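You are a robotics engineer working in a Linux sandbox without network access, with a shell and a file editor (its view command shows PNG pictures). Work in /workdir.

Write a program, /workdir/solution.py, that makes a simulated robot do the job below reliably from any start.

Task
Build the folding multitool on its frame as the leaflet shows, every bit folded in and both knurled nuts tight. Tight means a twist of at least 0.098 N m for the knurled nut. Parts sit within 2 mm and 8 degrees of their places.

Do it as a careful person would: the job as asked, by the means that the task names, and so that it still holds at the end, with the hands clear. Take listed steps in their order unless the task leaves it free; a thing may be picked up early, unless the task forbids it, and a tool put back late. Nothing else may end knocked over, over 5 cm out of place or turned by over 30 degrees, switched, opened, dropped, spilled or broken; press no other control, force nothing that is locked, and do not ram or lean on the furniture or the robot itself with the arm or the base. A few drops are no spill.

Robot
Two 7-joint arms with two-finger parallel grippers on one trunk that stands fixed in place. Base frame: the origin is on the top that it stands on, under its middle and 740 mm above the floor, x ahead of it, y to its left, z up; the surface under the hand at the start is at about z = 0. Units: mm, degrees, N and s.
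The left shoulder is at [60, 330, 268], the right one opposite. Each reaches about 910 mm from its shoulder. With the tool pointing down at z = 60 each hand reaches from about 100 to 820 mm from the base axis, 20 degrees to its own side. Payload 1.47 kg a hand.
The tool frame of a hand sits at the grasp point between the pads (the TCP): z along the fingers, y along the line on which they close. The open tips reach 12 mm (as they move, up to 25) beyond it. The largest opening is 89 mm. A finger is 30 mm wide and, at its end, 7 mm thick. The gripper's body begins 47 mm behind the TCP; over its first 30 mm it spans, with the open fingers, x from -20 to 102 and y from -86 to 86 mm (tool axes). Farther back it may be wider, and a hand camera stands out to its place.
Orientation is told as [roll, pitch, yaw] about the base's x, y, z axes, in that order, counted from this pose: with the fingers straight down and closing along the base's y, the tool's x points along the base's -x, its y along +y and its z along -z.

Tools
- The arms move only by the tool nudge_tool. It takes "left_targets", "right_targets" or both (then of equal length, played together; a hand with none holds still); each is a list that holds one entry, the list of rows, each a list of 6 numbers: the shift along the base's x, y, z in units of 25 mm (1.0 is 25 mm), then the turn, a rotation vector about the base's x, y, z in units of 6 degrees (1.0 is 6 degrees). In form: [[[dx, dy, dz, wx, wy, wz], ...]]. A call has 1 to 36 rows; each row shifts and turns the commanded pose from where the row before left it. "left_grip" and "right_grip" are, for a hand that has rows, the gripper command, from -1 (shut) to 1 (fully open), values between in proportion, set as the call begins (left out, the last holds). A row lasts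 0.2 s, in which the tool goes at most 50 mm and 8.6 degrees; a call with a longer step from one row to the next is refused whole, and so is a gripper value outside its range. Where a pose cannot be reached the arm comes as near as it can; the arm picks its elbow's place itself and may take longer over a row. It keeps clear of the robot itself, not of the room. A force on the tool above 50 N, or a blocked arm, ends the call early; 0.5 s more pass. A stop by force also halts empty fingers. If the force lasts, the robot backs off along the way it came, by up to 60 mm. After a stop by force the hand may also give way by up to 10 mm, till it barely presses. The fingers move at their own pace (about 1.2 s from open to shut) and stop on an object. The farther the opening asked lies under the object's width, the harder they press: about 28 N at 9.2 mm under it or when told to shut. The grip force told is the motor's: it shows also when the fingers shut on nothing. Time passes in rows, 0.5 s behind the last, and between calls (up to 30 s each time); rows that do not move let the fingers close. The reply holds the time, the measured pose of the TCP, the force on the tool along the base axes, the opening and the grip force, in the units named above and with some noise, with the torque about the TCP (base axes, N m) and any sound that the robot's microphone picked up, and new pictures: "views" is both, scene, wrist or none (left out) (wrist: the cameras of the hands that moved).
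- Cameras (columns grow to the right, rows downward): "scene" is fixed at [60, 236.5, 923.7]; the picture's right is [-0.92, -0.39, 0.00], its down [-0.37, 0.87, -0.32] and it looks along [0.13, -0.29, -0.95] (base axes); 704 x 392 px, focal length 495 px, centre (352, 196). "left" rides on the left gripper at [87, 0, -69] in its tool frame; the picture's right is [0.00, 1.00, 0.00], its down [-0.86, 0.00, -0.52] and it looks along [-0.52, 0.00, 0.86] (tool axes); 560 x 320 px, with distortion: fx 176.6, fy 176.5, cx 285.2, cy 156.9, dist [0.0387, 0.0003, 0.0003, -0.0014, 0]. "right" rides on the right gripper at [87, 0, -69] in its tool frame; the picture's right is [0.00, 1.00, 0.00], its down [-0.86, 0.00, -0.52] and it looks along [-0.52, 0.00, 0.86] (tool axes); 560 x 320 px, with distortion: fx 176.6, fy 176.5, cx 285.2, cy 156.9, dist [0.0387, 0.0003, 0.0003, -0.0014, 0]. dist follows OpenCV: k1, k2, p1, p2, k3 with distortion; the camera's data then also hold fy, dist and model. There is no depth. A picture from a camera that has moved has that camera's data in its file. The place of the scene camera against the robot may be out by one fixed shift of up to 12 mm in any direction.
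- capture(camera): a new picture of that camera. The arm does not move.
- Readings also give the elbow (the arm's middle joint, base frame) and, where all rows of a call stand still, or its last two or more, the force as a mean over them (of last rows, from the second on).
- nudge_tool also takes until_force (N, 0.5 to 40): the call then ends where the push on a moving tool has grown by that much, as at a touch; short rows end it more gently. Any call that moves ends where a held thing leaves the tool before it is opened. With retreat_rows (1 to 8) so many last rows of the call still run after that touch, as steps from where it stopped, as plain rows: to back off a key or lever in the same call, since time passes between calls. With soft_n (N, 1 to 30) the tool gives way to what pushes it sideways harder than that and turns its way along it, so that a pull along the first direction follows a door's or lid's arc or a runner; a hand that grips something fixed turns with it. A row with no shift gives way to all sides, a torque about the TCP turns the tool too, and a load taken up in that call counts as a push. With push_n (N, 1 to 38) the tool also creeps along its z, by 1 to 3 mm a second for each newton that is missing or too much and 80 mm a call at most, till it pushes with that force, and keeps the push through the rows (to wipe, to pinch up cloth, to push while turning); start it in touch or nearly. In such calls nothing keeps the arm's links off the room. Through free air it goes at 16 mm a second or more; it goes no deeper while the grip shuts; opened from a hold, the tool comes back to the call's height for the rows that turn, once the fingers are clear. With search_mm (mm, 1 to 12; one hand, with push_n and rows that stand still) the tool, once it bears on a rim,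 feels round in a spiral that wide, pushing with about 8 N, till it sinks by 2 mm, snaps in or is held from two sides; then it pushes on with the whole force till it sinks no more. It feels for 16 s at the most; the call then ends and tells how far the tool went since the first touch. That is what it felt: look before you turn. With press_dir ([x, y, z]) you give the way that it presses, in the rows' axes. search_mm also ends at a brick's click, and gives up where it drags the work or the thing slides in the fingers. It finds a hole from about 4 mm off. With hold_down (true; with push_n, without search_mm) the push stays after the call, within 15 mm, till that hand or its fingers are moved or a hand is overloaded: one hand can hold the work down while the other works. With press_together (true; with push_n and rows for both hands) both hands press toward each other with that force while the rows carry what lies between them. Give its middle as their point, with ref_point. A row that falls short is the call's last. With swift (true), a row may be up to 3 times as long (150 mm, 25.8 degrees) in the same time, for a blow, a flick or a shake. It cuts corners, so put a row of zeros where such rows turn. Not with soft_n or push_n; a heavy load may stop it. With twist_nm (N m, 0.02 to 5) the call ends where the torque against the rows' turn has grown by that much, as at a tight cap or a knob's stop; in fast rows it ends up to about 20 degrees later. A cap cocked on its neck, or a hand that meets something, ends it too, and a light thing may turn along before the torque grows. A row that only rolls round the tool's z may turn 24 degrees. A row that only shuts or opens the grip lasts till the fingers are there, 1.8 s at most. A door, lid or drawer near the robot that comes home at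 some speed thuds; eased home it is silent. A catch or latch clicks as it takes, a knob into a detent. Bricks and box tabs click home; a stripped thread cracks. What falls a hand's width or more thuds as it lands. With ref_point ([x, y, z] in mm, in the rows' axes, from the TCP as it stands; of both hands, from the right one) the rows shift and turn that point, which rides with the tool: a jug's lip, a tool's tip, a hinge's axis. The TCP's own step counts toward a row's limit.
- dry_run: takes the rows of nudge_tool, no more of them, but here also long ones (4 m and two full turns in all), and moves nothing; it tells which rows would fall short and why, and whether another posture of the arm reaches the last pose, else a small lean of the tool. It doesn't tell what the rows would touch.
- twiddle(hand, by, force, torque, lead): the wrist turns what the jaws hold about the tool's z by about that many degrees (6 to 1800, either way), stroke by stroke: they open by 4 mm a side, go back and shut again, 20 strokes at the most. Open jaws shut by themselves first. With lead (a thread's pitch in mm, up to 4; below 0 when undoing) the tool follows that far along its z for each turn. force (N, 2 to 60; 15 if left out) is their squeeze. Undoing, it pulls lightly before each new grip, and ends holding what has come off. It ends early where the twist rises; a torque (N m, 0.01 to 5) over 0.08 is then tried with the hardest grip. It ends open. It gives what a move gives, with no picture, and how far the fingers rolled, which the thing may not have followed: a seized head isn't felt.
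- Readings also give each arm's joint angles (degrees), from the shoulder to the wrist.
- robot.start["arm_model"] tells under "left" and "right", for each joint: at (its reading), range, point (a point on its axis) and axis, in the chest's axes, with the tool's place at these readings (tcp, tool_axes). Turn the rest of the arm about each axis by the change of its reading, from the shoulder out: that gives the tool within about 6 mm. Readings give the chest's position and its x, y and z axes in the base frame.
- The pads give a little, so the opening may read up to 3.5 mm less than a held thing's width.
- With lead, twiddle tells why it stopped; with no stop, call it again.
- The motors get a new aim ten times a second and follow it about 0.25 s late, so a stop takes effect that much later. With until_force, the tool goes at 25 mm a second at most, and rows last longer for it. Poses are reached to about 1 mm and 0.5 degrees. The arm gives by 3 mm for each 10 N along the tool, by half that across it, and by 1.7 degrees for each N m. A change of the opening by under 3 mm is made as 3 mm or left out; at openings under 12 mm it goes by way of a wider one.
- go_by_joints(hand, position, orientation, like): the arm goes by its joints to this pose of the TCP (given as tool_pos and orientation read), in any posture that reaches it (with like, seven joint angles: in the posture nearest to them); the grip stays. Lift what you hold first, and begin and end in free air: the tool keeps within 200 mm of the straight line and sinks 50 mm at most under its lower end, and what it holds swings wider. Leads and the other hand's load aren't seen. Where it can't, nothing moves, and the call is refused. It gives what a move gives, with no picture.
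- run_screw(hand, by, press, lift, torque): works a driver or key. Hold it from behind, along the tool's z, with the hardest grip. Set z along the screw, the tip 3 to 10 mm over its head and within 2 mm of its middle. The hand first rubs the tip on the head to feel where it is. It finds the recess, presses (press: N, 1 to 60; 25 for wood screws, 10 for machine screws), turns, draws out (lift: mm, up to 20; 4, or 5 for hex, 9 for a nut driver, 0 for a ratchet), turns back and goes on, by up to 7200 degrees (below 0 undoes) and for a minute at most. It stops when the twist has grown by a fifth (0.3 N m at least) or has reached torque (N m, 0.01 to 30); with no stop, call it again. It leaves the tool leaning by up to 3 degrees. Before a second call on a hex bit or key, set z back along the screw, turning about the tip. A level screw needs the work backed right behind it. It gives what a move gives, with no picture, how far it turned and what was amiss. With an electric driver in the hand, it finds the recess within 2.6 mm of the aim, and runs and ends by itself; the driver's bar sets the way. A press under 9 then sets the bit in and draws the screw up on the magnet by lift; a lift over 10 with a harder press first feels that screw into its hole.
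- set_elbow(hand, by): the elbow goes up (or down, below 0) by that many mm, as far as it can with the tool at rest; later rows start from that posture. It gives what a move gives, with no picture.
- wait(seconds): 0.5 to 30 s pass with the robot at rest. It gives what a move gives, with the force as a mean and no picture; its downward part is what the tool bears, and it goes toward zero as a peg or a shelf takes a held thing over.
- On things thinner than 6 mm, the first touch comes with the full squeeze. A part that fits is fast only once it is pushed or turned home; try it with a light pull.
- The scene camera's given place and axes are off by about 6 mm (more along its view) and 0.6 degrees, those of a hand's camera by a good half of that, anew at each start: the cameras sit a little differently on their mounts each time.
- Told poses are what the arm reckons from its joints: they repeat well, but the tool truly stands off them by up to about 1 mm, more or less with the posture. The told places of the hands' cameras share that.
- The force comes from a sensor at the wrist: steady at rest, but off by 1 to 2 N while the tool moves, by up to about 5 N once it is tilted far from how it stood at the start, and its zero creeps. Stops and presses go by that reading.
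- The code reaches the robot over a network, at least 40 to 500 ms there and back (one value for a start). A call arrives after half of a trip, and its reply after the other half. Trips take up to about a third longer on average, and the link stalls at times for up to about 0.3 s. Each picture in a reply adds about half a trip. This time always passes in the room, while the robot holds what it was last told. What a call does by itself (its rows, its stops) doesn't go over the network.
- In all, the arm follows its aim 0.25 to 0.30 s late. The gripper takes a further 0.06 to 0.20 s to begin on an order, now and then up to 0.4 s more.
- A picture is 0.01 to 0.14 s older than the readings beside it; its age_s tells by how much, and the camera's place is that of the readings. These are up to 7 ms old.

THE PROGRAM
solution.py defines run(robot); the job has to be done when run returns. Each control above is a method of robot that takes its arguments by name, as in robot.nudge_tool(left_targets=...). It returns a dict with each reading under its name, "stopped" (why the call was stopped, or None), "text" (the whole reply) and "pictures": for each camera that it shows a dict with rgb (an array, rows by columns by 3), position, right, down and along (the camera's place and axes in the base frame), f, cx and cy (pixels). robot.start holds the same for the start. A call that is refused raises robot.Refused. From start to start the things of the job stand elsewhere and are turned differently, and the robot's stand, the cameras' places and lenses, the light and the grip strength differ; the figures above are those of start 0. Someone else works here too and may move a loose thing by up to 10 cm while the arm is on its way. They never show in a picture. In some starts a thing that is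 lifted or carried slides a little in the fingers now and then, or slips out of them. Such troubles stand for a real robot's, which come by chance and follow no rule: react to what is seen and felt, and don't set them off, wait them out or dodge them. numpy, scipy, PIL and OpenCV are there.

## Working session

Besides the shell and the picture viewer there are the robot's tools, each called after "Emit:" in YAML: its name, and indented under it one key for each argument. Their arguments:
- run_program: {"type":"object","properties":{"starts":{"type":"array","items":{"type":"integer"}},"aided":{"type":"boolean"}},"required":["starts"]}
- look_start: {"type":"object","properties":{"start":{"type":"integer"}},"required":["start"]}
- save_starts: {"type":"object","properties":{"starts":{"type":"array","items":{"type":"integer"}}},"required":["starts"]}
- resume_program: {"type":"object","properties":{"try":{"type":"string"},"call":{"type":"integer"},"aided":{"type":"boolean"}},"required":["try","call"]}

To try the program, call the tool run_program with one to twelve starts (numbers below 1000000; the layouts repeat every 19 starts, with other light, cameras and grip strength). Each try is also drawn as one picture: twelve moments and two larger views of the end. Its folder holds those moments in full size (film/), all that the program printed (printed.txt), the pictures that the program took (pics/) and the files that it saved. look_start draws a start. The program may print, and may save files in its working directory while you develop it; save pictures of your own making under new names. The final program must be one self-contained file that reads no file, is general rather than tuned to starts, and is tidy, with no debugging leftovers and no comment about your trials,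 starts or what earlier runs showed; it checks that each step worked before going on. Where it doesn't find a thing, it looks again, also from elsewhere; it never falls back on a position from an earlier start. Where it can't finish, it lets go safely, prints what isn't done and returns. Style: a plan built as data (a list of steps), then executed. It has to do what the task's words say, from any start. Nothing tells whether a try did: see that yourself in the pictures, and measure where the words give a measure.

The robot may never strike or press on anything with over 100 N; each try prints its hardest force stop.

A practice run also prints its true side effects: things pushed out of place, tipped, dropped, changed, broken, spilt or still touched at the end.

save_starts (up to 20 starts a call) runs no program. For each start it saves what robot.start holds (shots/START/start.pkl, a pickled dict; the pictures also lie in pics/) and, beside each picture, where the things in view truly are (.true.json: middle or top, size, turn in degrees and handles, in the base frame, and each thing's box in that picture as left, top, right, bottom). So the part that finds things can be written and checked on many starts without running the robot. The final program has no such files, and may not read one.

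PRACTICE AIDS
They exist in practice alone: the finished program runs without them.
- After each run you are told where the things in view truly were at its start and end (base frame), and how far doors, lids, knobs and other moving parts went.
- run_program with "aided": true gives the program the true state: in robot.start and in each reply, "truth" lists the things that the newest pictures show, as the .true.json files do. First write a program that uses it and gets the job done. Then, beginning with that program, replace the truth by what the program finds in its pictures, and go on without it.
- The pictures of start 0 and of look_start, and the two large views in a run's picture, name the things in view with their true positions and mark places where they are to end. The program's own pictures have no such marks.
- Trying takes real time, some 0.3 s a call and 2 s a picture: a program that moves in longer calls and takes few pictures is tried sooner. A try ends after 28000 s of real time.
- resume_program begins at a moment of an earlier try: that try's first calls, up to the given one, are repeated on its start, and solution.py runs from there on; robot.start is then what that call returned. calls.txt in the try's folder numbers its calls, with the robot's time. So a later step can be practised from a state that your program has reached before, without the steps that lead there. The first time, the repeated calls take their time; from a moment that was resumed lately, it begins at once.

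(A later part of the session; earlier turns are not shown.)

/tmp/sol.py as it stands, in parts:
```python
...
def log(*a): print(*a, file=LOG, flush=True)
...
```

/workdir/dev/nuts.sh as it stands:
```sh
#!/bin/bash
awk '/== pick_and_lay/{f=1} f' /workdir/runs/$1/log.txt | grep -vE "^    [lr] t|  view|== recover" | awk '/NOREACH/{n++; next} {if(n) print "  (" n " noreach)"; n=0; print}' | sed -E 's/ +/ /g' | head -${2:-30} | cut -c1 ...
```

Emit:
run_program:
  starts: [4,6,9,11,17]
  aided: true

```text
start 4: the program ran to its end; ended at 344 s after 295 calls; force stops 0; side effects: none; picture: runs/030_start4/film.png
truly, at the start (base frame, mm): blue hex bit middle [355.0, 164.0, 24.0], turned -90.0 degrees; brass spacer middle [245.0, -165.0, 24.0], turned -90.0 degrees; green star bit middle [300.0, 64.0, 24.0], turned -90.0 degrees; brass spacer middle [245.0, -210.0, 24.0], turned -90.0 degrees; red hex bit middle [245.0, 163.0, 24.0], turned -90.0 degrees; brass spacer middle [245.0, -255.0, 24.0], turned -90.0 degrees; purple cross bit middle [410.0, 64.0, 24.0], turned -90.0 degrees; brass spacer middle [293.0, -165.0, 24.0], turned -90.0 degrees; orange hex bit middle [300.0, 164.0, 24.0], turned -90.0 degrees; brass spacer middle [293.0, -210.0, 24.0], turned -90.0 degrees; black side plate middle [405.0, -215.0, 23.0], turned -90.0 degrees; knurled nut middle [176.0, 40.0, 5.0], turned -53.0 degrees; knurled nut middle [432.0, -294.0, 14.0], turned 58.0 degrees; multitool frame middle [310.0, -55.0, 45.0], turned -90.0 degrees; multitool job board middle [335.0, -55.0, 14.0], turned -90.0 degrees; multitool leaflet middle [589.0, -85.0, 133.0], turned -89.0 degrees
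truly, at the end (base frame, mm): blue hex bit middle [355.0, 164.0, 24.0], turned -90.0 degrees; brass spacer middle [245.0, -165.0, 24.0], turned -90.0 degrees; green star bit middle [300.0, 64.0, 24.0], turned -90.0 degrees; brass spacer middle [245.0, -210.0, 24.0], turned -90.0 degrees; red hex bit middle [245.0, 163.0, 24.0], turned -90.0 degrees; brass spacer middle [245.0, -255.0, 24.0], turned -90.0 degrees; purple cross bit middle [410.0, 64.0, 24.0], turned -90.0 degrees; orange hex bit middle [300.0, 164.0, 24.0], turned -90.0 degrees; black side plate middle [405.0, -215.0, 23.0], turned -90.0 degrees; knurled nut middle [403.0, -55.0, 14.0], turned -119.0 degrees; knurled nut middle [252.0, -54.0, 14.0], turned 57.0 degrees; multitool frame middle [310.0, -55.0, 45.0], turned -90.0 degrees; multitool job board middle [335.0, -55.0, 14.0], turned -90.0 degrees; multitool leaflet middle [589.0, -85.0, 133.0], turned -89.0 degrees
The multitool is built and both nuts are tight.

start 6: the program ran to its end; ended at 333 s after 263 calls; force stops 0; side effects: none; picture: runs/030_start6/film.png
truly, at the start (base frame, mm): blue hex bit middle [355.0, 214.0, 24.0], turned -90.0 degrees; brass spacer middle [245.0, -115.0, 24.0], turned -90.0 degrees; green star bit middle [300.0, 114.0, 24.0], turned -90.0 degrees; brass spacer middle [245.0, -160.0, 24.0], turned -90.0 degrees; red hex bit middle [245.0, 213.0, 24.0], turned -90.0 degrees; brass spacer middle [245.0, -205.0, 24.0], turned -90.0 degrees; purple cross bit middle [410.0, 114.0, 24.0], turned -90.0 degrees; brass spacer middle [293.0, -115.0, 24.0], turned -90.0 degrees; orange hex bit middle [300.0, 214.0, 24.0], turned -90.0 degrees; brass spacer middle [293.0, -160.0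, 24.0], turned -90.0 degrees; black side plate middle [405.0, -165.0, 23.0], turned -90.0 degrees; knurled nut middle [231.0, 42.0, 14.0], turned 29.0 degrees; knurled nut middle [178.0, -268.0, 5.0], turned 71.0 degrees; multitool leaflet middle [601.0, -35.0, 133.0], turned -89.0 degrees; multitool frame middle [310.0, -5.0, 45.0], turned -90.0 degrees; multitool job board middle [335.0, -5.0, 14.0], turned -90.0 degrees
truly, at the end (base frame, mm): blue hex bit middle [355.0, 214.0, 24.0], turned -90.0 degrees; brass spacer middle [245.0, -115.0, 24.0], turned -90.0 degrees; green star bit middle [300.0, 114.0, 24.0], turned -90.0 degrees; brass spacer middle [245.0, -160.0, 24.0], turned -90.0 degrees; red hex bit middle [245.0, 213.0, 24.0], turned -90.0 degrees; brass spacer middle [245.0, -205.0, 24.0], turned -90.0 degrees; purple cross bit middle [410.0, 114.0, 24.0], turned -90.0 degrees; brass spacer middle [293.0, -115.0, 24.0], turned -90.0 degrees; orange hex bit middle [300.0, 214.0, 24.0], turned -90.0 degrees; brass spacer middle [293.0, -160.0, 24.0], turned -90.0 degrees; black side plate middle [405.0, -165.0, 23.0], turned -90.0 degrees; knurled nut middle [399.0, -5.0, 14.0], turned 15.0 degrees; knurled nut middle [250.0, -5.0, 14.0], turned -177.0 degrees; multitool frame middle [310.0, -5.0, 45.0], turned -90.0 degrees; multitool job board middle [335.0, -5.0, 14.0], turned -90.0 degrees; multitool leaflet middle [601.0, -35.0, 133.0], turned -89.0 degrees
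The multitool is built and both nuts are tight.

start 9: the program ran to its end; ended at 273 s after 261 calls; force stops 0; side effects: none; picture: runs/030_start9/film.png
truly, at the start (base frame, mm): blue hex bit middle [305.0, 164.0, 24.0], turned -90.0 degrees; brass spacer middle [195.0, -165.0, 24.0], turned -90.0 degrees; green star bit middle [250.0, 63.0, 24.0], turned -90.0 degrees; brass spacer middle [195.0, -210.0, 24.0], turned -90.0 degrees; red hex bit middle [195.0, 163.0, 24.0], turned -90.0 degrees; brass spacer middle [195.0, -255.0, 24.0], turned -90.0 degrees; purple cross bit middle [360.0, 64.0, 24.0], turned -90.0 degrees; brass spacer middle [243.0, -165.0, 24.0], turned -90.0 degrees; orange hex bit middle [250.0, 163.0, 24.0], turned -90.0 degrees; brass spacer middle [243.0, -210.0, 24.0], turned -90.0 degrees; black side plate middle [355.0, -215.0, 23.0], turned -90.0 degrees; knurled nut middle [118.0, -175.0, 5.0], turned -43.0 degrees; knurled nut middle [8.0, -117.0, 5.0], turned 162.0 degrees; multitool leaflet middle [545.0, -35.0, 133.0], turned -89.0 degrees; multitool frame middle [260.0, -55.0, 45.0], turned -90.0 degrees; multitool job board middle [285.0, -55.0, 14.0], turned -90.0 degrees
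truly, at the end (base frame, mm): brass spacer middle [195.0, -165.0, 24.0], turned -90.0 degrees; green star bit middle [250.0, 63.0, 24.0], turned -90.0 degrees; brass spacer middle [195.0, -210.0, 24.0], turned -90.0 degrees; red hex bit middle [195.0, 163.0, 24.0], turned -90.0 degrees; brass spacer middle [195.0, -255.0, 24.0], turned -90.0 degrees; purple cross bit middle [360.0, 64.0, 24.0], turned -90.0 degrees; black side plate middle [355.0, -215.0, 23.0], turned -90.0 degrees; knurled nut middle [351.0, -55.0, 14.0], turned -43.0 degrees; knurled nut middle [201.0, -55.0, 14.0], turned -160.0 degrees; multitool frame middle [260.0, -55.0, 45.0], turned -90.0 degrees; multitool job board middle [285.0, -55.0, 14.0], turned -90.0 degrees; multitool leaflet middle [545.0, -35.0, 133.0], turned -89.0 degrees
The multitool is built and both nuts are tight.

start 11: the program ran to its end; ended at 537 s after 533 calls; force stops 0; side effects: tool nut is still touched; picture: runs/030_start11/film.png
truly, at the start (base frame, mm): blue hex bit middle [305.0, 214.0, 24.0], turned -90.0 degrees; brass spacer middle [195.0, -115.0, 24.0], turned -90.0 degrees; green star bit middle [250.0, 113.0, 24.0], turned -90.0 degrees; brass spacer middle [195.0, -160.0, 24.0], turned -90.0 degrees; red hex bit middle [195.0, 213.0, 24.0], turned -90.0 degrees; brass spacer middle [195.0, -205.0, 24.0], turned -90.0 degrees; purple cross bit middle [360.0, 114.0, 24.0], turned -90.0 degrees; brass spacer middle [243.0, -115.0, 24.0], turned -90.0 degrees; orange hex bit middle [250.0, 213.0, 24.0], turned -90.0 degrees; brass spacer middle [243.0, -160.0, 24.0], turned -90.0 degrees; black side plate middle [355.0, -165.0, 23.0], turned -90.0 degrees; knurled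 nut middle [150.0, -332.0, 5.0], turned 1.0 degrees; knurled nut middle [236.0, -86.0, 14.0], turned -76.0 degrees; multitool frame middle [260.0, -5.0, 45.0], turned -90.0 degrees; multitool leaflet middle [559.0, -20.0, 133.0], turned -89.0 degrees; multitool job board middle [285.0, -5.0, 14.0], turned -90.0 degrees
truly, at the end (base frame, mm): blue hex bit middle [305.0, 214.0, 24.0], turned -90.0 degrees; brass spacer middle [195.0, -115.0, 24.0], turned -90.0 degrees; green star bit middle [250.0, 113.0, 24.0], turned -90.0 degrees; brass spacer middle [195.0, -160.0, 24.0], turned -90.0 degrees; red hex bit middle [195.0, 213.0, 24.0], turned -90.0 degrees; brass spacer middle [195.0, -205.0, 24.0], turned -90.0 degrees; purple cross bit middle [360.0, 114.0, 24.0], turned -90.0 degrees; brass spacer middle [243.0, -115.0, 24.0], turned -90.0 degrees; orange hex bit middle [250.0, 213.0, 24.0], turned -90.0 degrees; brass spacer middle [243.0, -160.0, 24.0], turned -90.0 degrees; black side plate middle [355.0, -165.0, 23.0], turned -90.0 degrees; knurled nut middle [342.0, -409.0, 173.0], turned -127.0 degrees; knurled nut middle [350.0, -4.0, 14.0], turned -75.0 degrees; multitool frame middle [260.0, -5.0, 45.0], turned -90.0 degrees; multitool job board middle [285.0, -5.0, 14.0], turned -90.0 degrees; multitool leaflet middle [559.0, -20.0, 133.0], turned -89.0 degrees
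pick nut: the right arm fell short of its aim
pick nut: the nut is not where it was seen
pick nut: the nut is not where it was seen
pick nut: the nut is not where it was seen
Not done: pick nut

start 17: the program ran to its end; ended at 269 s after 263 calls; force stops 0; side effects: none; picture: runs/030_start17/film.png
truly, at the start (base frame, mm): blue hex bit middle [305.0, 164.0, 24.0], turned -90.0 degrees; green star bit middle [250.0, 63.0, 24.0], turned -90.0 degrees; red hex bit middle [195.0, 163.0, 24.0], turned -90.0 degrees; purple cross bit middle [360.0, 64.0, 24.0], turned -90.0 degrees; brass spacer middle [243.0, -165.0, 24.0], turned -90.0 degrees; orange hex bit middle [250.0, 163.0, 24.0], turned -90.0 degrees; brass spacer middle [243.0, -210.0, 24.0], turned -90.0 degrees; black side plate middle [355.0, -215.0, 23.0], turned -90.0 degrees; knurled nut middle [25.0, -199.0, 5.0], turned -126.0 degrees; knurled nut middle [261.0, -237.0, 14.0], turned 61.0 degrees; multitool leaflet middle [548.0, -44.0, 133.0], turned -89.0 degrees; multitool frame middle [260.0, -55.0, 45.0], turned -90.0 degrees; multitool job board middle [285.0, -55.0, 14.0], turned -90.0 degrees
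truly, at the end (base frame, mm): blue hex bit middle [305.0, 164.0, 24.0], turned -90.0 degrees; brass spacer middle [195.0, -165.0, 24.0], turned -90.0 degrees; green star bit middle [250.0, 63.0, 24.0], turned -90.0 degrees; brass spacer middle [195.0, -210.0, 24.0], turned -90.0 degrees; red hex bit middle [195.0, 163.0, 24.0], turned -90.0 degrees; brass spacer middle [195.0, -255.0, 24.0], turned -90.0 degrees; purple cross bit middle [360.0, 64.0, 24.0], turned -90.0 degrees; orange hex bit middle [250.0, 163.0, 24.0], turned -90.0 degrees; black side plate middle [355.0, -215.0, 23.0], turned -90.0 degrees; knurled nut middle [201.0, -55.0, 14.0], turned -129.0 degrees; knurled nut middle [350.0, -54.0, 14.0], turned 62.0 degrees; multitool frame middle [260.0, -55.0, 45.0], turned -90.0 degrees; multitool job board middle [285.0, -55.0, 14.0], turned -90.0 degrees; multitool leaflet middle [548.0, -44.0, 133.0], turned -89.0 degrees
The multitool is built and both nuts are tight.
```

```bash
cd /workdir; for s in 4 6 9 17 11; do echo "## $s"; dev/nuts.sh 030_start$s 40; done
```

```text
## 4
== pick_and_lay
GRASP left [178.22 41.19 6. ] 178 lean 0 gap 27 cost 3.8 True
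MEAS nut 1 True 1.92 [176.36 40.15 10.5 ] y0.0 t0.0 [25, 26] TRUE [176.0, 40.0, 5.0] y-53.0 t180
 (15 noreach)
GRASP left [176.69 48.75 13.09] 268 lean 55 gap 22 cost 22.2 False
MEAS nut 1 True 1.91 [176.26 40.21 10.5 ] y0.0 t0.0 [27, 28] TRUE [176.0, 40.0, 5.0] y-53.0 t180
 (15 noreach)
GRASP left [176.58 48.81 13.09] 268 lean 55 gap 22 cost 19.0 False
 (1 noreach)
LETGO nut foot 20.8 F [-0.1, -0.5, 0.1]
GRASP right [396.54 -51.94 13.4 ] -45 lean 0 gap 27 cost 13.2 False
MEAS nut 2 True 1.66 [401.72 -56.43 24.8 ] y134.4 t0.0 [29, 30] TRUE [403.0, -55.0, 17.0] y-136.0 t90
GRASP right [394.73 -49.28 13.4 ] -46 lean 0 gap 27 cost 9.2 False
LETGO nut foot 13.1 F [1.7, 0.2, 1.1]
GRASP right [399.8 -77.1 10.5] -105 lean 0 gap 27 cost 3.7 True
MEAS nut 0 True 1.83 [399.89 -73.43 19.5 ] y0.0 t0.0 [31, 32] TRUE [402.0, -73.0, 14.0] y-135.0 t0
GRASP right [399.89 -73.43 10.5 ] -105 lean 0 gap 27 cost 0.7 True
LETGO nut foot 10.0 F [0.1, 0.2, -0.4]
== pick_and_lay
GRASP right [ 430.82 -292.9 9.8 ] -90 lean 0 gap 27 cost 16.5 False
MEAS nut 0 True 1.83 [ 430.46 -293.3 19.5 ] y0.0 t0.0 [33, 34] TRUE [432.0, -294.0, 14.0] y58.0 t0
GRASP right [ 430.46 -293.3 10.5 ] -90 lean 0 gap 27 cost -0.1 True
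LETGO nut foot 10.0 F [0.3, 0.5, -0.4]
## 6
== pick_and_lay
GRASP left [231.91 41.81 9.8 ] 105 lean 0 gap 27 cost 16.4 False
MEAS nut 0 True 1.80 [231.49 41.4 19.5 ] y0.0 t0.0 [24, 25] TRUE [231.0, 42.0, 14.0] y29.0 t0
GRASP left [231.49 41.4 10.5 ] 105 lean 0 gap 27 cost -0.2 True
LETGO nut foot 9.4 F [0.5, -0.3, 0.2]
== pick_and_lay
GRASP left [ 181.42 -266.8 6. ] 177 lean 0 gap 27 cost 8.5 True
 (3 noreach)
MEAS nut 1 True 1.94 [ 178.98 -268.61 10.5 ] y0.0 t0.0 [26, 27] TRUE [178.0, -268.0, 5.0] y71.0 t180
 (2 noreach)
GRASP right [ 170.38 -268.21 13.09] -3 lean 55 gap 27 cost 13.0 False
MEAS nut 1 True 1.88 [ 178.29 -267.26 10.5 ] y0.0 t0.0 [28, 29] TRUE [178.0, -268.0, 5.0] y71.0 t180
GRASP right [ 169.69 -266.95 13.09] -2 lean 55 gap 27 cost 9.0 False
LETGO nut foot 20.3 F [0.0, 0.1, 0.2]
GRASP left [254.07 -9.36 13.4 ] 135 lean 0 gap 27 cost 12.8 False
MEAS nut 2 True 1.62 [248.58 -6.99 24.8 ] y-41.2 t0.0 [30, 31] TRUE [248.0, -6.0, 17.0] y49.0 t90
GRASP left [256.11 -13.58 13.4 ] 139 lean 0 gap 27 cost 8.9 False
 (3 noreach)
LETGO nut foot 13.7 F [-0.5, -0.2, 0.3]
GRASP left [251.51 -27.98 10.5 ] 105 lean 0 gap 27 cost 3.5 True
MEAS nut 0 True 1.86 [251.7 -27.51 19.5 ] y0.0 t0.0 [32, 33] TRUE [251.0, -27.0, 14.0] y-162.0 t0
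GRASP left [251.7 -27.51 10.5 ] 105 lean 0 gap 27 cost 0.5 True
LETGO nut foot 9.9 F [0.4, -0.4, 0.1]
## 9
== pick_and_lay
 (24 noreach)
GRASP right [ 118.42 -185.93 10.43] -96 lean -20 gap 27 cost 20.7 False
MEAS nut 0 True 1.81 [ 117.57 -175.81 10.5 ] y0.0 t0.0 [24, 25] TRUE [118.0, -175.0, 5.0] y-43.0 t0
 (24 noreach)
GRASP right [ 116.22 -189.84 5.93] -95 lean -20 gap 27 cost 16.6 False
LETGO nut foot 10.8 F [0.0, -0.1, -0.2]
GRASP right [350.03 -54.8 10.5 ] -90 lean 0 gap 27 cost 3.2 True
MEAS nut 0 True 1.84 [350.29 -53.63 19.5 ] y0.0 t0.0 [26, 27] TRUE [351.0, -54.0, 14.0] y-41.0 t0
GRASP right [350.29 -53.63 10.5 ] -90 lean 0 gap 27 cost 0.2 True
LETGO nut foot 10.1 F [0.2, -0.1, -0.1]
== pick_and_lay
GRASP right [ 11.82 -114.9 6. ] -129 lean 0 gap 27 cost 2.0 True
MEAS nut 0 True 1.84 [ 8.7 -117.01 10.5 ] y0.0 t0.0 [28, 29] TRUE [8.0, -117.0, 5.0] y162.0 t0
GRASP right [ 8.7 -117.01 1.5 ] -131 lean 0 gap 27 cost -0.9 True
LETGO nut foot 9.8 F [-0.2, -0.3, -0.2]
## 17
== pick_and_lay
GRASP right [ 260.9 -237.16 9.8 ] -90 lean 0 gap 27 cost 16.0 False
MEAS nut 0 True 1.79 [ 261.08 -236.88 19.5 ] y0.0 t0.0 [25, 26] TRUE [261.0, -237.0, 14.0] y61.0 t0
MEAS spacer 0 True 1.45 [ 243.4 -211.2 14. ] y0.0 t0.0 [25, 26] TRUE [243.0, -210.0, 24.0] y-90.0 t0
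GRASP right [ 261.08 -236.88 10.5 ] -90 lean 0 gap 27 cost -1.6 True
LETGO nut foot 10.5 F [0.1, 0.6, 0.0]
== pick_and_lay
 (22 noreach)
GRASP right [ 33.63 -205.9 10.43] -95 lean -20 gap 27 cost 19.4 False
MEAS nut 0 True 1.78 [ 25.44 -198.43 10.5 ] y0.0 t0.0 [27, 28] TRUE [25.0, -199.0, 5.0] y-126.0 t0
 (21 noreach)
GRASP right [ 25.37 -212.52 5.93] -90 lean -20 gap 27 cost 16.3 False
LETGO nut foot 9.6 F [0.1, 0.2, 0.1]
GRASP right [200.31 -55.42 10.5 ] -90 lean 0 gap 27 cost 2.3 True
MEAS nut 0 True 1.79 [199.91 -55.61 19.5 ] y0.0 t0.0 [29, 30] TRUE [200.0, -56.0, 14.0] y-127.0 t0
GRASP right [199.91 -55.61 10.5 ] -90 lean 0 gap 27 cost -0.7 True
LETGO nut foot 9.7 F [-0.1, 0.1, 0.2]
## 11
== pick_and_lay
GRASP right [235.76 -85.34 9.8 ] -90 lean 0 gap 27 cost 16.8 False
MEAS nut 0 True 1.81 [236.35 -85.55 19.5 ] y0.0 t0.0 [24, 25] TRUE [236.0, -86.0, 14.0] y-76.0 t0
MEAS spacer 0 True 1.87 [ 243.33 -114.33 26. ] y0.0 t0.0 [24, 25] TRUE [243.0, -115.0, 24.0] y-90.0 t0
GRASP right [236.35 -85.55 10.5 ] -90 lean 0 gap 27 cost -0.8 True
LETGO nut foot 10.5 F [-0.2, 0.0, 0.3]
== pick_and_lay
 (57 noreach)
GRASP left [ 145.8 -331.26 17.59] 16 lean 55 gap 27 cost 29.6 False
MEAS nut 0 True 1.90 [ 150.22 -332.72 10.5 ] y0.0 t0.0 [26, 27] TRUE [150.0, -332.0, 5.0] y1.0 t0
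 (28 noreach)
GRASP right [ 141.62 -332.46 13.09] -2 lean 55 gap 27 cost 26.2 False
MEAS nut 0 True 1.91 [ 150.09 -332.41 10.5 ] y0.0 t0.0 [28, 29] TRUE [150.0, -332.0, 5.0] y1.0 t0
 (5 noreach)
GRASP right [ 141.49 -332.18 13.09] -2 lean 55 gap 27 cost 22.2 False
TROUBLE the right arm fell short of its aim
 (4 noreach)
TROUBLE the right arm fell short of its aim
== pick_and_lay
STOCK [('nut', 0.26, 305, 214), ('nut', 0.21, 248, 88)]
STOCK [('nut', 0.31, 344, 131), ('nut', 0.29, 302, 185)]
GRASP left [333.81 131.11 9.8 ] 0 lean 0 gap 27 cost 22.3 False
MEAS nut 0 False 0.31 [344.81 131.14 15. ] y0.0 t0.0 [42, 43] TRUE [350.0, -4.0, 14.0] y-75.0 t0
TROUBLE the nut is not where it was seen
== pick_and_lay
STOCK [('nut', 0.26, 306, 209), ('nut', 0.23, 247, 85)]
STOCK [('nut', 0.34, 344, 132), ('nut', 0.28, 302, 186)]
GRASP left [333.82 129.54 9.8 ] 15 lean 0 gap 27 cost 21.1 False
MEAS nut 0 False 0.34 [344.44 132.42 15. ] y0.0 t0.0 [56, 57] TRUE [350.0, -4.0, 14.0] y-75.0 t0
TROUBLE the nut is not where it was seen
== pick_and_lay
STOCK [('nut', 0.25, 305, 215), ('nut', 0.25, 247, 86)]
STOCK [('nut', 0.32, 345, 131), ('nut', 0.31, 243, -114)]
GRASP left [334.39 131.49 9.8 ] 180 lean 0 gap 27 cost 21.3 False
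MEAS nut 0 False 0.32 [345.39 131.53 15. ] y0.0 t0.0 [70, 71] TRUE [350.0, -4.0, 14.0] y-75.0 t0
TROUBLE the nut is not where it was seen
```

```bash
cd /workdir && n=$(grep -n "cost 22.2" runs/030_start11/log.txt | cut -d: -f1); sed -n "$((n-8)),$((n+42))p" runs/030_start11/log.txt | sed -E 's/ F \[[^]]*\] M \[[^]]*\]//' | cut -c1-260; grep NOREACH runs/030_start11/log.txt | grep right | grep -E "\[ *-?[0-9]+\. +-?(32|31)\. |\[ *-?[0-9]+\. +-?20\. " | cut -c1-250 | head
```

```text
    r t194 [ 299.6 -368.4  128.9] -68.6 [ 0.7 27.4] g 55.2 0.0 E [58, -258, 557] J [124, 19, -133, 142, 8, 78, -129] 
    r t197 [ 350.1 -399.9  169.9] -135.0 [-0.1 -0.3] g 55.2 0.0 E [4, -158, 504] J [119, 45, -138, 151, 30, 68, -85] 
    r t198 [ 350.2 -400.   169.7] -135.0 [-0.1 -0.3] g 55.2 0.1 E [-42, -267, 540] J [154, 34, -168, 152, 8, 61, -65] 
  NOREACH left 5 [ 156. -333.    2.] 178 [-0. -0.  0.] left hand would fall short: row 9, 10 (row 9: the arm would meet the other arm; short by 51.0 mm and 0.0 degrees; no clear posture reaches the last pose from here; it does with the tool turned by [-21.0, 2
  NOREACH right 3 [ 141. -341.    9.] -137 [-22.  23.  -0.] right hand would fall short: row 3 (row 3: the arm would meet the robot's body; short by 71.0 mm and 0.0 degrees; no clear posture reaches the last pose from here)
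  NOREACH right 3 [ 147. -321.   10.] -77 [39.  9.  0.] right hand would fall short: row 4 (row 4: the arm would meet the robot's body; short by 89.0 mm and 0.0 degrees; no clear posture reaches the last pose from here)
  NOREACH right 3 [ 145. -322.   10.] -62 [35. 19.  0.] right hand would fall short: row 4 (row 4: the arm would meet the robot's body; short by 71.0 mm and 0.0 degrees; no clear posture reaches the last pose from here)
  NOREACH right 3 [ 137. -332.    9.] -182 [ 1. 32. -0.] right hand would fall short: row 3 (row 3: the arm would meet the robot's body; short by 24.0 mm and 0.0 degrees; no clear posture reaches the last pose from here)
GRASP right [ 141.49 -332.18   13.09] -2 lean 55 gap 27 cost 22.2 False
    r t202 [ 300.1 -367.1  129.2] -68.1 [ 0.5 27.3] g 27.1 0.1 E [52, -284, 562] J [138, 16, -146, 142, 4, 78, -124] 
    r t205 [ 249.  -334.7   88.5] -1.8 [ 1.6 55.1] g 27.1 0.1 E [169, -385, 540] J [136, -16, -137, 134, -6, 90, -172] 
    r t206 [ 249.  -334.8   88.5] -1.2 [ 1.  55.1] g 27.1 0.1 E [169, -385, 540] J [136, -16, -137, 134, -7, 90, -172] 
    r t212 [ 153.9 -332.9   24.2] -1.3 [ 1.1 55.1] g 27.1 0.0 E [159, -384, 544] J [133, -14, -136, 153, -9, 72, -171] 
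    r t213 [ 151.2 -333.1   21.2] -1.2 [ 1.  55.1] g 27.1 0.0 E [160, -385, 543] J [132, -14, -136, 154, -9, 72, -171] 
    r t215 [ 151.6 -332.1   20.1] -1.7 [ 1.8 54.8] g 27.1 0.0 E [160, -383, 544] J [134, -14, -138, 154, -8, 71, -172] 
    r t218 [ 141.3 -332.3   13.1] -1.7 [ 1.8 54.8] g 27.1 0.1 E [161, -386, 542] J [134, -14, -138, 156, -9, 69, -171] 
    r t219 [ 141.3 -332.3   13. ] -1.7 [ 1.8 54.8] g 15.6 24.1 E [161, -386, 542] J [134, -14, -138, 156, -9, 69, -171] 
    r t221 [ 141.3 -332.3   14.2] -1.7 [ 1.8 54.8] g 15.6 25.0 E [160, -385, 543] J [133, -14, -138, 156, -9, 69, -172] 
    r t222 [ 141.3 -332.3   14.2] -1.7 [ 1.8 54.8] g 15.6 25.2 E [160, -385, 543] J [133, -14, -138, 156, -9, 69, -172] 
    r t223 [ 141.3 -332.3   14.2] -1.7 [ 1.8 54.8] g 15.6 25.0 E [160, -385, 543] J [133, -14, -138, 156, -9, 69, -172] 
    r t224 [ 141.3 -332.3   14.2] -1.7 [ 1.8 54.8] g 15.6 25.0 E [160, -385, 543] J [133, -14, -138, 156, -9, 69, -172] 
    r t224 [ 142.9 -332.1   13.9] -1.7 [ 1.8 54.8] g 15.6 25.0 E [161, -386, 543] J [133, -14, -138, 156, -9, 69, -171] 
TROUBLE the right arm fell short of its aim
== recover the right arm fell short of its aim
    r t225 [ 142.7 -332.1   13.9] -1.7 [ 1.8 54.8] g 15.6 24.7 E [161, -386, 543] J [133, -14, -138, 156, -9, 69, -171] 
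    r t226 [ 142.7 -332.1   13.9] -1.7 [ 1.8 54.8] g 15.6 24.6 E [161, -386, 543] J [133, -14, -138, 156, -9, 69, -171] 
    r t227 [ 142.7 -332.1   13.9] -1.7 [ 1.8 54.8] g 15.6 24.5 E [161, -386, 543] J [133, -14, -138, 156, -9, 69, -171] 
    r t229 [ 249.1 -335.5   89.5] -1.6 [ 1.8 54.8] g 15.6 25.0 E [167, -387, 540] J [134, -16, -136, 134, -7, 90, -172] 
  NOREACH right 5 [206.   1.  23.] -135 [ 39. -39.   0.] right hand would fall short: row 11 (row 11: the arm would meet the robot's body; short by 54.0 mm and 0.0 degrees; another posture of the arm reaches the last pose)
  NOREACH right 5 [206.   1.  23.] -135 [ 39. -39.   0.] right hand would fall short: row 4, 12 (row 4: joint 1 at its end (1 is at the shoulder); short by 11.0 mm and 0.0 degrees; another posture of the arm reaches the last pose)
  NOREACH right 3 [200. -12.  23.] -90 [55.  0.  0.] right hand would fall short: row 4, 5 (row 4: joint 4 at its end (1 is at the shoulder); short by 28.0 mm and 12.0 degrees; another posture of the arm reaches the last pose)
  NOREACH right 3 [200. -12.  31.] -90 [55.  0.  0.] right hand would fall short: row 4, 5 (row 4: joint 4 at its end (1 is at the shoulder); short by 30.0 mm and 12.0 degrees; another posture of the arm reaches the last pose)
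    r t232 [284.4 -95.3  89.7] -1.6 [ 1.8 54.8] g 15.6 25.1 E [272, -378, 472] J [155, -41, -122, 116, 0, 86, -138] 
    r t233 [284.6 -96.   89. ] -1.7 [ 1.8 54.8] g 15.6 24.7 E [250, -333, 497] J [168, -32, -138, 115, 9, 87, -148] 
    r t236 [300.1   0.1  89.6] -26.8 [16.8 39.1] g 15.6 24.9 E [256, -383, 486] J [151, -38, -112, 124, 3, 62, -114] 
    r t238 [300.6   0.3  89.8] -26.7 [16.8 39.2] g 15.6 24.8 E [213, -319, 523] J [170, -23, -133, 123, 22, 65, -129] 
    r t240 [299.5  -0.1  89.1] -68.8 [42.4 13.2] g 15.6 24.9 E [62, -273, 560] J [147, 10, -113, 150, 78, 52, -138] 
    r t243 [251.5 -44.6  89.3] -89.9 [54.8  0.2] g 15.6 25.3 E [-61, -242, 526] J [160, 35, -125, 173, 107, 70, -139] 
TROUBLE the right arm fell short of its aim
== pick_and_lay
    r t245 [290.6  62.9 169.6] -89.9 [0.2 0. ] g 15.6 25.3 E [-76, -154, 466] J [141, 49, -100, 120, 50, 78, -68] 
    r t247 [290.6  63.1 169.9] -89.9 [0.2 0. ] g 15.6 25.2 E [79, -284, 562] J [174, 2, -115, 123, 2, 57, -32] 
    r t248 [290.9  63.  170.2] -89.9 [0.2 0. ] g 15.6 24.9 E [78, -284, 562] J [174, 2, -115, 123, 2, 57, -32] 
  view 30
    r t251 [ 289.  -137.4  169.9] -90.3 [-0.4 -0.1] g 15.6 24.2 E [-129, -219, 470] J [160, 53, -129, 149, 40, 76, -85] 
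    r t252 [ 289.3 -137.1  170. ] -90.3 [-0.4 -0.1] g 15.6 25.3 E [-107, -277, 509] J [174, 43, -139, 150, 29, 68, -75] 
    r t253 [ 290.2 -137.2  170.2] -89.8 [0.4 0. ] g 15.6 25.2 E [-109, -272, 506] J [172, 44, -138, 150, 30, 68, -77] 
  view 31
    r t255 [ 289.6 -317.   169.8] -89.8 [0.3 0. ] g 15.6 24.5 E [-111, -173, 454] J [144, 60, -148, 160, 29, 77, -115] 
    r t257 [ 289.8 -317.2  169.7] -89.8 [0.1 0.3] g 15.6 24.6 E [-131, -277, 491] J [168, 52, -167, 162, 11, 70, -98] 
    r t258 [ 289.9 -317.2  170.7] -90.3 [ 0.1 -0.3] g 15.6 24.7 E [-133, -271, 487] J [167, 52, -166, 162, 12, 70, -98] 
  NOREACH right 3 [ 142. -332.   13.] -164 [-9. 31. -0.] right hand would fall short: row 3 (row 3: the arm would meet the robot's body; short by 35.0 mm and 0.0 degrees; no clear posture reaches the last pose from here)
  NOREACH right 3 [ 148. -319.   15.] -59 [34. 20.  0.] right hand would fall short: row 4 (row 4: the arm would meet the robot's body; short by 49.0 mm and 0.0 degrees; no clear posture reaches the last pose from here)
  NOREACH right 3 [ 141. -329.   13.] -179 [-0. 32. -0.] right hand would fall short: row 3 (row 3: the arm would meet the robot's body; short by 27.0 mm and 0.0 degrees; no clear posture reaches the last pose from here)
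  NOREACH right 3 [ 142. -326.   13.] -194 [ 8. 31. -0.] right hand would fall short: row 4 (row 4: the arm would meet the robot's body; short by 35.0 mm and 0.0 degrees; no clear posture reaches the last pose from here)
  NOREACH right 3 [ 148. -339.   15.] -299 [-35.  20.   0.] right hand would fall short: row 6 (row 6: the arm would meet the robot's body; short by 56.0 mm and 0.0 degrees; no clear posture reaches the last pose from here)
  NOREACH right 3 [ 138. -332.    9.] -182 [ 1. 32. -0.] right hand would fall short: row 3 (row 3: the arm would meet the robot's body; short by 35.0 mm and 0.0 degrees; no clear posture reaches the last pose from here)
  NOREACH right 3 [ 138. -329.    9.] -197 [ 9. 31. -0.] right hand would fall short: row 4 (row 4: the arm would meet the robot's body; short by 42.0 mm and 0.0 degrees; no clear posture reaches the last pose from here)
  NOREACH right 3 [ 137. -332.    9.] -182 [ 1. 32. -0.] right hand would fall short: row 3 (row 3: the arm would meet the robot's body; short by 24.0 mm and 0.0 degrees; no clear posture reaches the last pose from here)
```

```bash
cd /workdir && cat > dev/t_joint.py <<'E'
import re,glob,sys,numpy as np
for d in sorted(glob.glob('/workdir/runs/'+sys.argv[1])):
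    J={'l':[],'r':[]}
    for l in open(d+'/log.txt'):
        m=re.match(r'    ([lr]) t.* J \[([^]]*)\]',l)
        if m: J[m.group(1)].append([int(x) for x in m.group(2).split(',')])
    print('%-12s'%d[14:],*[h+' '+' '.join('j%d %4d..%4d'%(i+1,np.array(v)[:,i].min(),np.array(v)[:,i].max()) for i in (0,2,3,4)) for h,v in J.items()])
E
python3 dev/t_joint.py '02[67]*'; python3 dev/t_joint.py '030*'; grep -E "^    r t|GRASP|==" runs/030_start11/log.txt | sed -E 's/ F \[[^]]*\] M \[[^]]*\]//' | awk 'NR>58' | head -75 | cut -c1-130
```

```text
026_start0   l j1  -11.. 142 j3  -83..  50 j4  117.. 181 j5  -77..  13 r j1  -26.. 161 j3 -100..  63 j4   78.. 181 j5  -80..  36
026_start1   l j1  -15..  62 j3  -49..  39 j4  113.. 181 j5  -38..  12 r j1  -22..  67 j3  -31..  52 j4  115.. 181 j5  -20..  24
026_start14  l j1   -5.. 157 j3  -97..  33 j4   93.. 181 j5  -67..  12 r j1 -172..  80 j3  -48.. 160 j4  123.. 181 j5  -61..  41
026_start5   l j1   -9..  60 j3  -47..  32 j4  113.. 181 j5  -35..  16 r j1  -14..  78 j3  -47..  46 j4  116.. 180 j5  -23..  18
026_start6   l j1 -171..  23 j3   -2.. 160 j4  113.. 180 j5  -86..  17 r j1  -12..  76 j3  -43..  43 j4   72.. 180 j5  -25..  16
026_start9   l j1  -12.. 156 j3  -96..  48 j4  107.. 181 j5  -69..  20 r j1 -173..  74 j3  -43.. 162 j4  121.. 180 j5  -55..  22
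027_start1   l j1    2..  63 j3  -48..  33 j4  114.. 171 j5  -37..  10 r j1 -172..  61 j3  -24.. 170 j4   71.. 177 j5  -53..  40
027_start10  l j1   -9..  62 j3  -37..  44 j4  132.. 180 j5  -26..  32 r j1  -12..  55 j3  -12..  41 j4   96.. 162 j5  -12..  14
027_start11  l j1   -2..  62 j3  -42..  38 j4   88.. 180 j5  -30..  10 r j1  -21..  84 j3  -42..  48 j4   77.. 181 j5  -40..  27
027_start12  l j1   -4..  70 j3  -34..  38 j4   93.. 176 j5  -24..  11 r j1  -19..  72 j3  -54..  52 j4   94.. 180 j5  -46..  27
027_start15  l j1  -10..  53 j3  -18..  37 j4   97.. 158 j5  -15..  12 r j1 -171..  81 j3  -48.. 172 j4  109.. 162 j5  -39..  22
027_start16  l j1   -9..  65 j3  -35..  28 j4  122.. 174 j5  -24..   8 r j1  -10..  77 j3  -33..  62 j4   44.. 175 j5  -22..  22
027_start17  l j1   -9..  63 j3  -47..  46 j4   93.. 175 j5  -35..  13 r j1  -13.. 126 j3  -54..  53 j4   94.. 180 j5  -46..  41
027_start18  l j1   -9..  60 j3  -17..  44 j4   93.. 176 j5  -24..  11 r j1    2..  74 j3  -64..  58 j4   94.. 180 j5  -46..  24
027_start2   l j1    3..  77 j3  -46..  47 j4  124.. 174 j5  -30..  15 r j1   -4..  79 j3  -37..  30 j4   46.. 175 j5  -26..  14
027_start6   l j1  -12.. 122 j3  -45..  68 j4   90.. 180 j5  -33..  50 r j1  -10..  76 j3  -43..  66 j4  116.. 178 j5  -25..  23
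027_start8   l j1  -12..  50 j3  -41..  36 j4  114.. 172 j5  -29..   8 r j1  -15..  62 j3  -24..  50 j4   92.. 178 j5  -23..  22
027_start9   l j1  -10..  71 j3  -40..  56 j4   93.. 176 j5  -28..  20 r j1  -11..  96 j3  -43..  64 j4  110.. 180 j5  -28..  28
030_start11  l j1  -28..  70 j3  -34..  71 j4   53.. 164 j5  -23..  28 r j1  -28.. 174 j3 -168..  71 j4  115.. 173 j5  -36.. 107
030_start17  l j1   -9..  42 j3  -20..  47 j4  107.. 161 j5  -24..  12 r j1  -11.. 154 j3  -85..  59 j4  117.. 178 j5  -41..  32
030_start4   l j1   -3..  76 j3  -46..  65 j4   78.. 162 j5  -34..  27 r j1 -163..  74 j3  -38.. 166 j4  121.. 163 j5  -38.. 100
030_start6   l j1  -12..  76 j3  -44..  60 j4   50.. 169 j5  -32..  27 r j1  -12..  76 j3  -43..  70 j4  115.. 166 j5  -40..  24
030_start9   l j1  -10..  42 j3  -20..  49 j4  108.. 161 j5  -23..  13 r j1  -13.. 110 j3  -50..  70 j4  124.. 179 j5  -40..  40
    r t180 [ 293.8 -369.1  126.7] -71.8 [0.1 5.6] g 55.2 0.1 E [-82, -338, 529] J [0, -39, -9, 162, -7, 62, -111] 
    r t182 [ 231.  -334.5   78.3] -1.7 [ 0.5 12.1] g 55.2 0.1 E [-99, -396, 511] J [16, -45, -21, 172, -15, 64, -168] 
    r t184 [ 231.4 -334.9   79.4] -1.8 [ 0.5 12. ] g 55.2 0.0 E [-99, -403, 509] J [18, -45, -23, 172, -16, 65, -166] 
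    r t187 [ 249.4 -336.3   88.1] -1.8 [ 1.7 54.9] g 55.2 0.2 E [160, -571, 411] J [101, -59, -98, 131, -32, 105, -137] 
    r t188 [ 248.7 -335.7   88.5] -1.6 [ 1.5 55. ] g 55.2 0.0 E [167, -401, 536] J [128, -18, -129, 134, -9, 91, -169] 
    r t189 [ 248.5 -335.8   88.4] -1.6 [ 1.5 55. ] g 55.2 0.1 E [167, -401, 536] J [128, -18, -129, 134, -9, 90, -169] 
    r t194 [ 299.6 -368.4  128.9] -68.6 [ 0.7 27.4] g 55.2 0.0 E [58, -258, 557] J [124, 19, -133, 142, 8, 78, -129] 
    r t197 [ 350.1 -399.9  169.9] -135.0 [-0.1 -0.3] g 55.2 0.0 E [4, -158, 504] J [119, 45, -138, 151, 30, 68, -85] 
    r t198 [ 350.2 -400.   169.7] -135.0 [-0.1 -0.3] g 55.2 0.1 E [-42, -267, 540] J [154, 34, -168, 152, 8, 61, -65] 
GRASP right [ 141.49 -332.18   13.09] -2 lean 55 gap 27 cost 22.2 False
    r t202 [ 300.1 -367.1  129.2] -68.1 [ 0.5 27.3] g 27.1 0.1 E [52, -284, 562] J [138, 16, -146, 142, 4, 78, -124] 
    r t205 [ 249.  -334.7   88.5] -1.8 [ 1.6 55.1] g 27.1 0.1 E [169, -385, 540] J [136, -16, -137, 134, -6, 90, -172] 
    r t206 [ 249.  -334.8   88.5] -1.2 [ 1.  55.1] g 27.1 0.1 E [169, -385, 540] J [136, -16, -137, 134, -7, 90, -172] 
    r t212 [ 153.9 -332.9   24.2] -1.3 [ 1.1 55.1] g 27.1 0.0 E [159, -384, 544] J [133, -14, -136, 153, -9, 72, -171] 
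    r t213 [ 151.2 -333.1   21.2] -1.2 [ 1.  55.1] g 27.1 0.0 E [160, -385, 543] J [132, -14, -136, 154, -9, 72, -171] 
    r t215 [ 151.6 -332.1   20.1] -1.7 [ 1.8 54.8] g 27.1 0.0 E [160, -383, 544] J [134, -14, -138, 154, -8, 71, -172] 
    r t218 [ 141.3 -332.3   13.1] -1.7 [ 1.8 54.8] g 27.1 0.1 E [161, -386, 542] J [134, -14, -138, 156, -9, 69, -171] 
    r t219 [ 141.3 -332.3   13. ] -1.7 [ 1.8 54.8] g 15.6 24.1 E [161, -386, 542] J [134, -14, -138, 156, -9, 69, -171] 
    r t221 [ 141.3 -332.3   14.2] -1.7 [ 1.8 54.8] g 15.6 25.0 E [160, -385, 543] J [133, -14, -138, 156, -9, 69, -172] 
    r t222 [ 141.3 -332.3   14.2] -1.7 [ 1.8 54.8] g 15.6 25.2 E [160, -385, 543] J [133, -14, -138, 156, -9, 69, -172] 
    r t223 [ 141.3 -332.3   14.2] -1.7 [ 1.8 54.8] g 15.6 25.0 E [160, -385, 543] J [133, -14, -138, 156, -9, 69, -172] 
    r t224 [ 141.3 -332.3   14.2] -1.7 [ 1.8 54.8] g 15.6 25.0 E [160, -385, 543] J [133, -14, -138, 156, -9, 69, -172] 
    r t224 [ 142.9 -332.1   13.9] -1.7 [ 1.8 54.8] g 15.6 25.0 E [161, -386, 543] J [133, -14, -138, 156, -9, 69, -171] 
== recover the right arm fell short of its aim
    r t225 [ 142.7 -332.1   13.9] -1.7 [ 1.8 54.8] g 15.6 24.7 E [161, -386, 543] J [133, -14, -138, 156, -9, 69, -171] 
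    r t226 [ 142.7 -332.1   13.9] -1.7 [ 1.8 54.8] g 15.6 24.6 E [161, -386, 543] J [133, -14, -138, 156, -9, 69, -171] 
    r t227 [ 142.7 -332.1   13.9] -1.7 [ 1.8 54.8] g 15.6 24.5 E [161, -386, 543] J [133, -14, -138, 156, -9, 69, -171] 
    r t229 [ 249.1 -335.5   89.5] -1.6 [ 1.8 54.8] g 15.6 25.0 E [167, -387, 540] J [134, -16, -136, 134, -7, 90, -172] 
    r t232 [284.4 -95.3  89.7] -1.6 [ 1.8 54.8] g 15.6 25.1 E [272, -378, 472] J [155, -41, -122, 116, 0, 86, -138] 
    r t233 [284.6 -96.   89. ] -1.7 [ 1.8 54.8] g 15.6 24.7 E [250, -333, 497] J [168, -32, -138, 115, 9, 87, -148] 
    r t236 [300.1   0.1  89.6] -26.8 [16.8 39.1] g 15.6 24.9 E [256, -383, 486] J [151, -38, -112, 124, 3, 62, -114] 
    r t238 [300.6   0.3  89.8] -26.7 [16.8 39.2] g 15.6 24.8 E [213, -319, 523] J [170, -23, -133, 123, 22, 65, -129] 
    r t240 [299.5  -0.1  89.1] -68.8 [42.4 13.2] g 15.6 24.9 E [62, -273, 560] J [147, 10, -113, 150, 78, 52, -138] 
    r t243 [251.5 -44.6  89.3] -89.9 [54.8  0.2] g 15.6 25.3 E [-61, -242, 526] J [160, 35, -125, 173, 107, 70, -139] 
== pick_and_lay
    r t245 [290.6  62.9 169.6] -89.9 [0.2 0. ] g 15.6 25.3 E [-76, -154, 466] J [141, 49, -100, 120, 50, 78, -68] 
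    r t247 [290.6  63.1 169.9] -89.9 [0.2 0. ] g 15.6 25.2 E [79, -284, 562] J [174, 2, -115, 123, 2, 57, -32] 
    r t248 [290.9  63.  170.2] -89.9 [0.2 0. ] g 15.6 24.9 E [78, -284, 562] J [174, 2, -115, 123, 2, 57, -32] 
    r t251 [ 289.  -137.4  169.9] -90.3 [-0.4 -0.1] g 15.6 24.2 E [-129, -219, 470] J [160, 53, -129, 149, 40, 76, -85] 
    r t252 [ 289.3 -137.1  170. ] -90.3 [-0.4 -0.1] g 15.6 25.3 E [-107, -277, 509] J [174, 43, -139, 150, 29, 68, -75] 
    r t253 [ 290.2 -137.2  170.2] -89.8 [0.4 0. ] g 15.6 25.2 E [-109, -272, 506] J [172, 44, -138, 150, 30, 68, -77] 
    r t255 [ 289.6 -317.   169.8] -89.8 [0.3 0. ] g 15.6 24.5 E [-111, -173, 454] J [144, 60, -148, 160, 29, 77, -115] 
    r t257 [ 289.8 -317.2  169.7] -89.8 [0.1 0.3] g 15.6 24.6 E [-131, -277, 491] J [168, 52, -167, 162, 11, 70, -98] 
    r t258 [ 289.9 -317.2  170.7] -90.3 [ 0.1 -0.3] g 15.6 24.7 E [-133, -271, 487] J [167, 52, -166, 162, 12, 70, -98] 
    r t260 [ 350.1 -399.9  170.1] -135.0 [ 0.2 -0.1] g 15.6 24.4 E [-15, -199, 524] J [130, 39, -148, 151, 22, 65, -78] 
    r t261 [ 349.9 -399.7  169.5] -135.0 [-0.2  0.2] g 15.6 24.9 E [-37, -257, 540] J [150, 34, -165, 152, 9, 61, -67] 
    r t300 [ 349.9 -218.1  169.8] -198.4 [-0.2  0.2] g 15.6 25.2 E [-71, -177, 487] J [142, 48, -129, 147, 37, 72, 7] 
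    r t302 [ 349.6 -218.3  169.7] -198.4 [-0.2  0.2] g 15.6 25.0 E [-62, -267, 532] J [165, 36, -147, 149, 21, 63, 22] 
    r t304 [350.6 -13.3 169.7] -269.9 [-0.3 -0. ] g 15.6 25.1 E [-48, -156, 484] J [136, 45, -103, 125, 45, 74, 102] 
    r t306 [350.6 -13.4 169.9] -269.8 [-0.3 -0. ] g 15.6 24.7 E [45, -280, 561] J [166, 10, -121, 128, 10, 58, 129] 
    r t307 [349.9 -12.6 169.8] -270.3 [-0.3  0. ] g 15.6 24.8 E [44, -279, 561] J [166, 11, -120, 128, 10, 58, 130] 
    r t310 [ 349.5 -242.9  169.8] -270.3 [0.3 0.1] g 15.6 24.8 E [-69, -215, 510] J [150, 43, -139, 150, 29, 68, 81] 
    r t311 [ 349.5 -243.1  169.8] -270.3 [0.3 0.1] g 15.6 25.3 E [-61, -293, 538] J [172, 34, -158, 151, 14, 62, 94] 
    r t312 [ 349.8 -243.1  169.9] -269.8 [ 0.  -0.3] g 15.6 24.9 E [-62, -293, 537] J [172, 35, -157, 151, 14, 62, 94] 
    r t316 [ 339.6 -145.1  170.3] -182.5 [-0.1 -0.4] g 15.6 25.0 E [-74, -226, 513] J [156, 40, -129, 144, 33, 67, 8] 
    r t317 [ 339.5 -145.3  170. ] -182.6 [-0.1 -0.4] g 15.6 24.9 E [-54, -276, 537] J [170, 32, -140, 145, 22, 62, 17] 
    r t320 [328.7 -46.7 170.3] -95.2 [-0.1  0. ] g 15.6 25.2 E [-41, -236, 532] J [157, 31, -117, 134, 30, 64, -63] 
    r t321 [328.7 -46.9 170.2] -95.3 [-0.1  0.1] g 15.6 24.7 E [-16, -269, 549] J [167, 23, -125, 135, 22, 60, -56] 
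    r t324 [316.3  60.3 170. ] 0.2 [0.1 0. ] g 15.6 24.3 E [66, -261, 558] J [134, 7, -79, 121, 8, 58, -130] 
    r t325 [316.4  60.  169.9] 0.1 [0.1 0. ] g 15.6 25.0 E [66, -261, 558] J [134, 7, -79, 121, 8, 58, -130] 
    r t328 [ 316.4 -129.5  169.8] 0.1 [0. 0.] g 15.6 24.8 E [127, -507, 498] J [98, -45, -52, 145, -36, 70, -111] 
    r t330 [ 317.1 -129.3  169.4] 0.1 [-0.   0.1] g 15.6 25.1 E [10, -400, 553] J [48, -27, -10, 148, -5, 59, -138] 
    r t331 [ 316.4 -130.6  170.3] 0.1 [0. 0.] g 15.6 25.1 E [9, -401, 553] J [48, -27, -10, 148, -5, 59, -138] 
    r t334 [ 332.3 -258.   170.4] -63.5 [ 0.  -0.1] g 15.6 24.9 E [-60, -397, 532] J [26, -37, -10, 155, -7, 62, -96] 
    r t337 [ 350.7 -400.7  170.2] -135.2 [-0.4  0.1] g 15.6 24.6 E [-57, -340, 541] J [0, -33, -12, 152, -8, 61, -51] 
GRASP left [333.81 131.11   9.8 ] 0 lean 0 gap 27 cost 22.3 False
== recover the nut is not where it was seen
== pick_and_lay
    r t363 [ 321.9 -180.3  170.1] -113.5 [0. 0.] g 15.6 25.2 E [-48, -363, 543] J [21, -32, 8, 152, 5, 60, -41] 
    r t366 [289.8  63.1 170.7] -90.2 [0. 0.] g 15.6 24.8 E [83, -287, 562] J [33, -1, 27, 123, 0, 58, -30] 
    r t366 [289.5  63.3 170.5] -90.2 [-0.1  0.1] g 15.6 25.0 E [83, -287, 562] J [33, -1, 27, 123, 0, 58, -30] 
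    r t369 [ 289.7 -136.6  170.6] -90.2 [-0.1  0. ] g 15.6 24.8 E [-49, -372, 542] J [27, -33, 12, 152, 8, 61, -56] 
    r t370 [ 289.7 -136.3  170.6] -90.2 [-0.1  0. ] g 15.6 24.8 E [-49, -372, 542] J [27, -33, 12, 152, 8, 61, -56] 
    r t373 [ 289.4 -317.   169.9] -90.2 [-0.1  0.1] g 15.6 25.1 E [-129, -383, 492] J [13, -51, -9, 162, -8, 69, -79] 
    r t374 [ 289.4 -316.9  170. ] -90.2 [-0.1  0. ] g 15.6 24.8 E [-129, -383, 492] J [13, -51, -9, 162, -8, 69, -79] 
```

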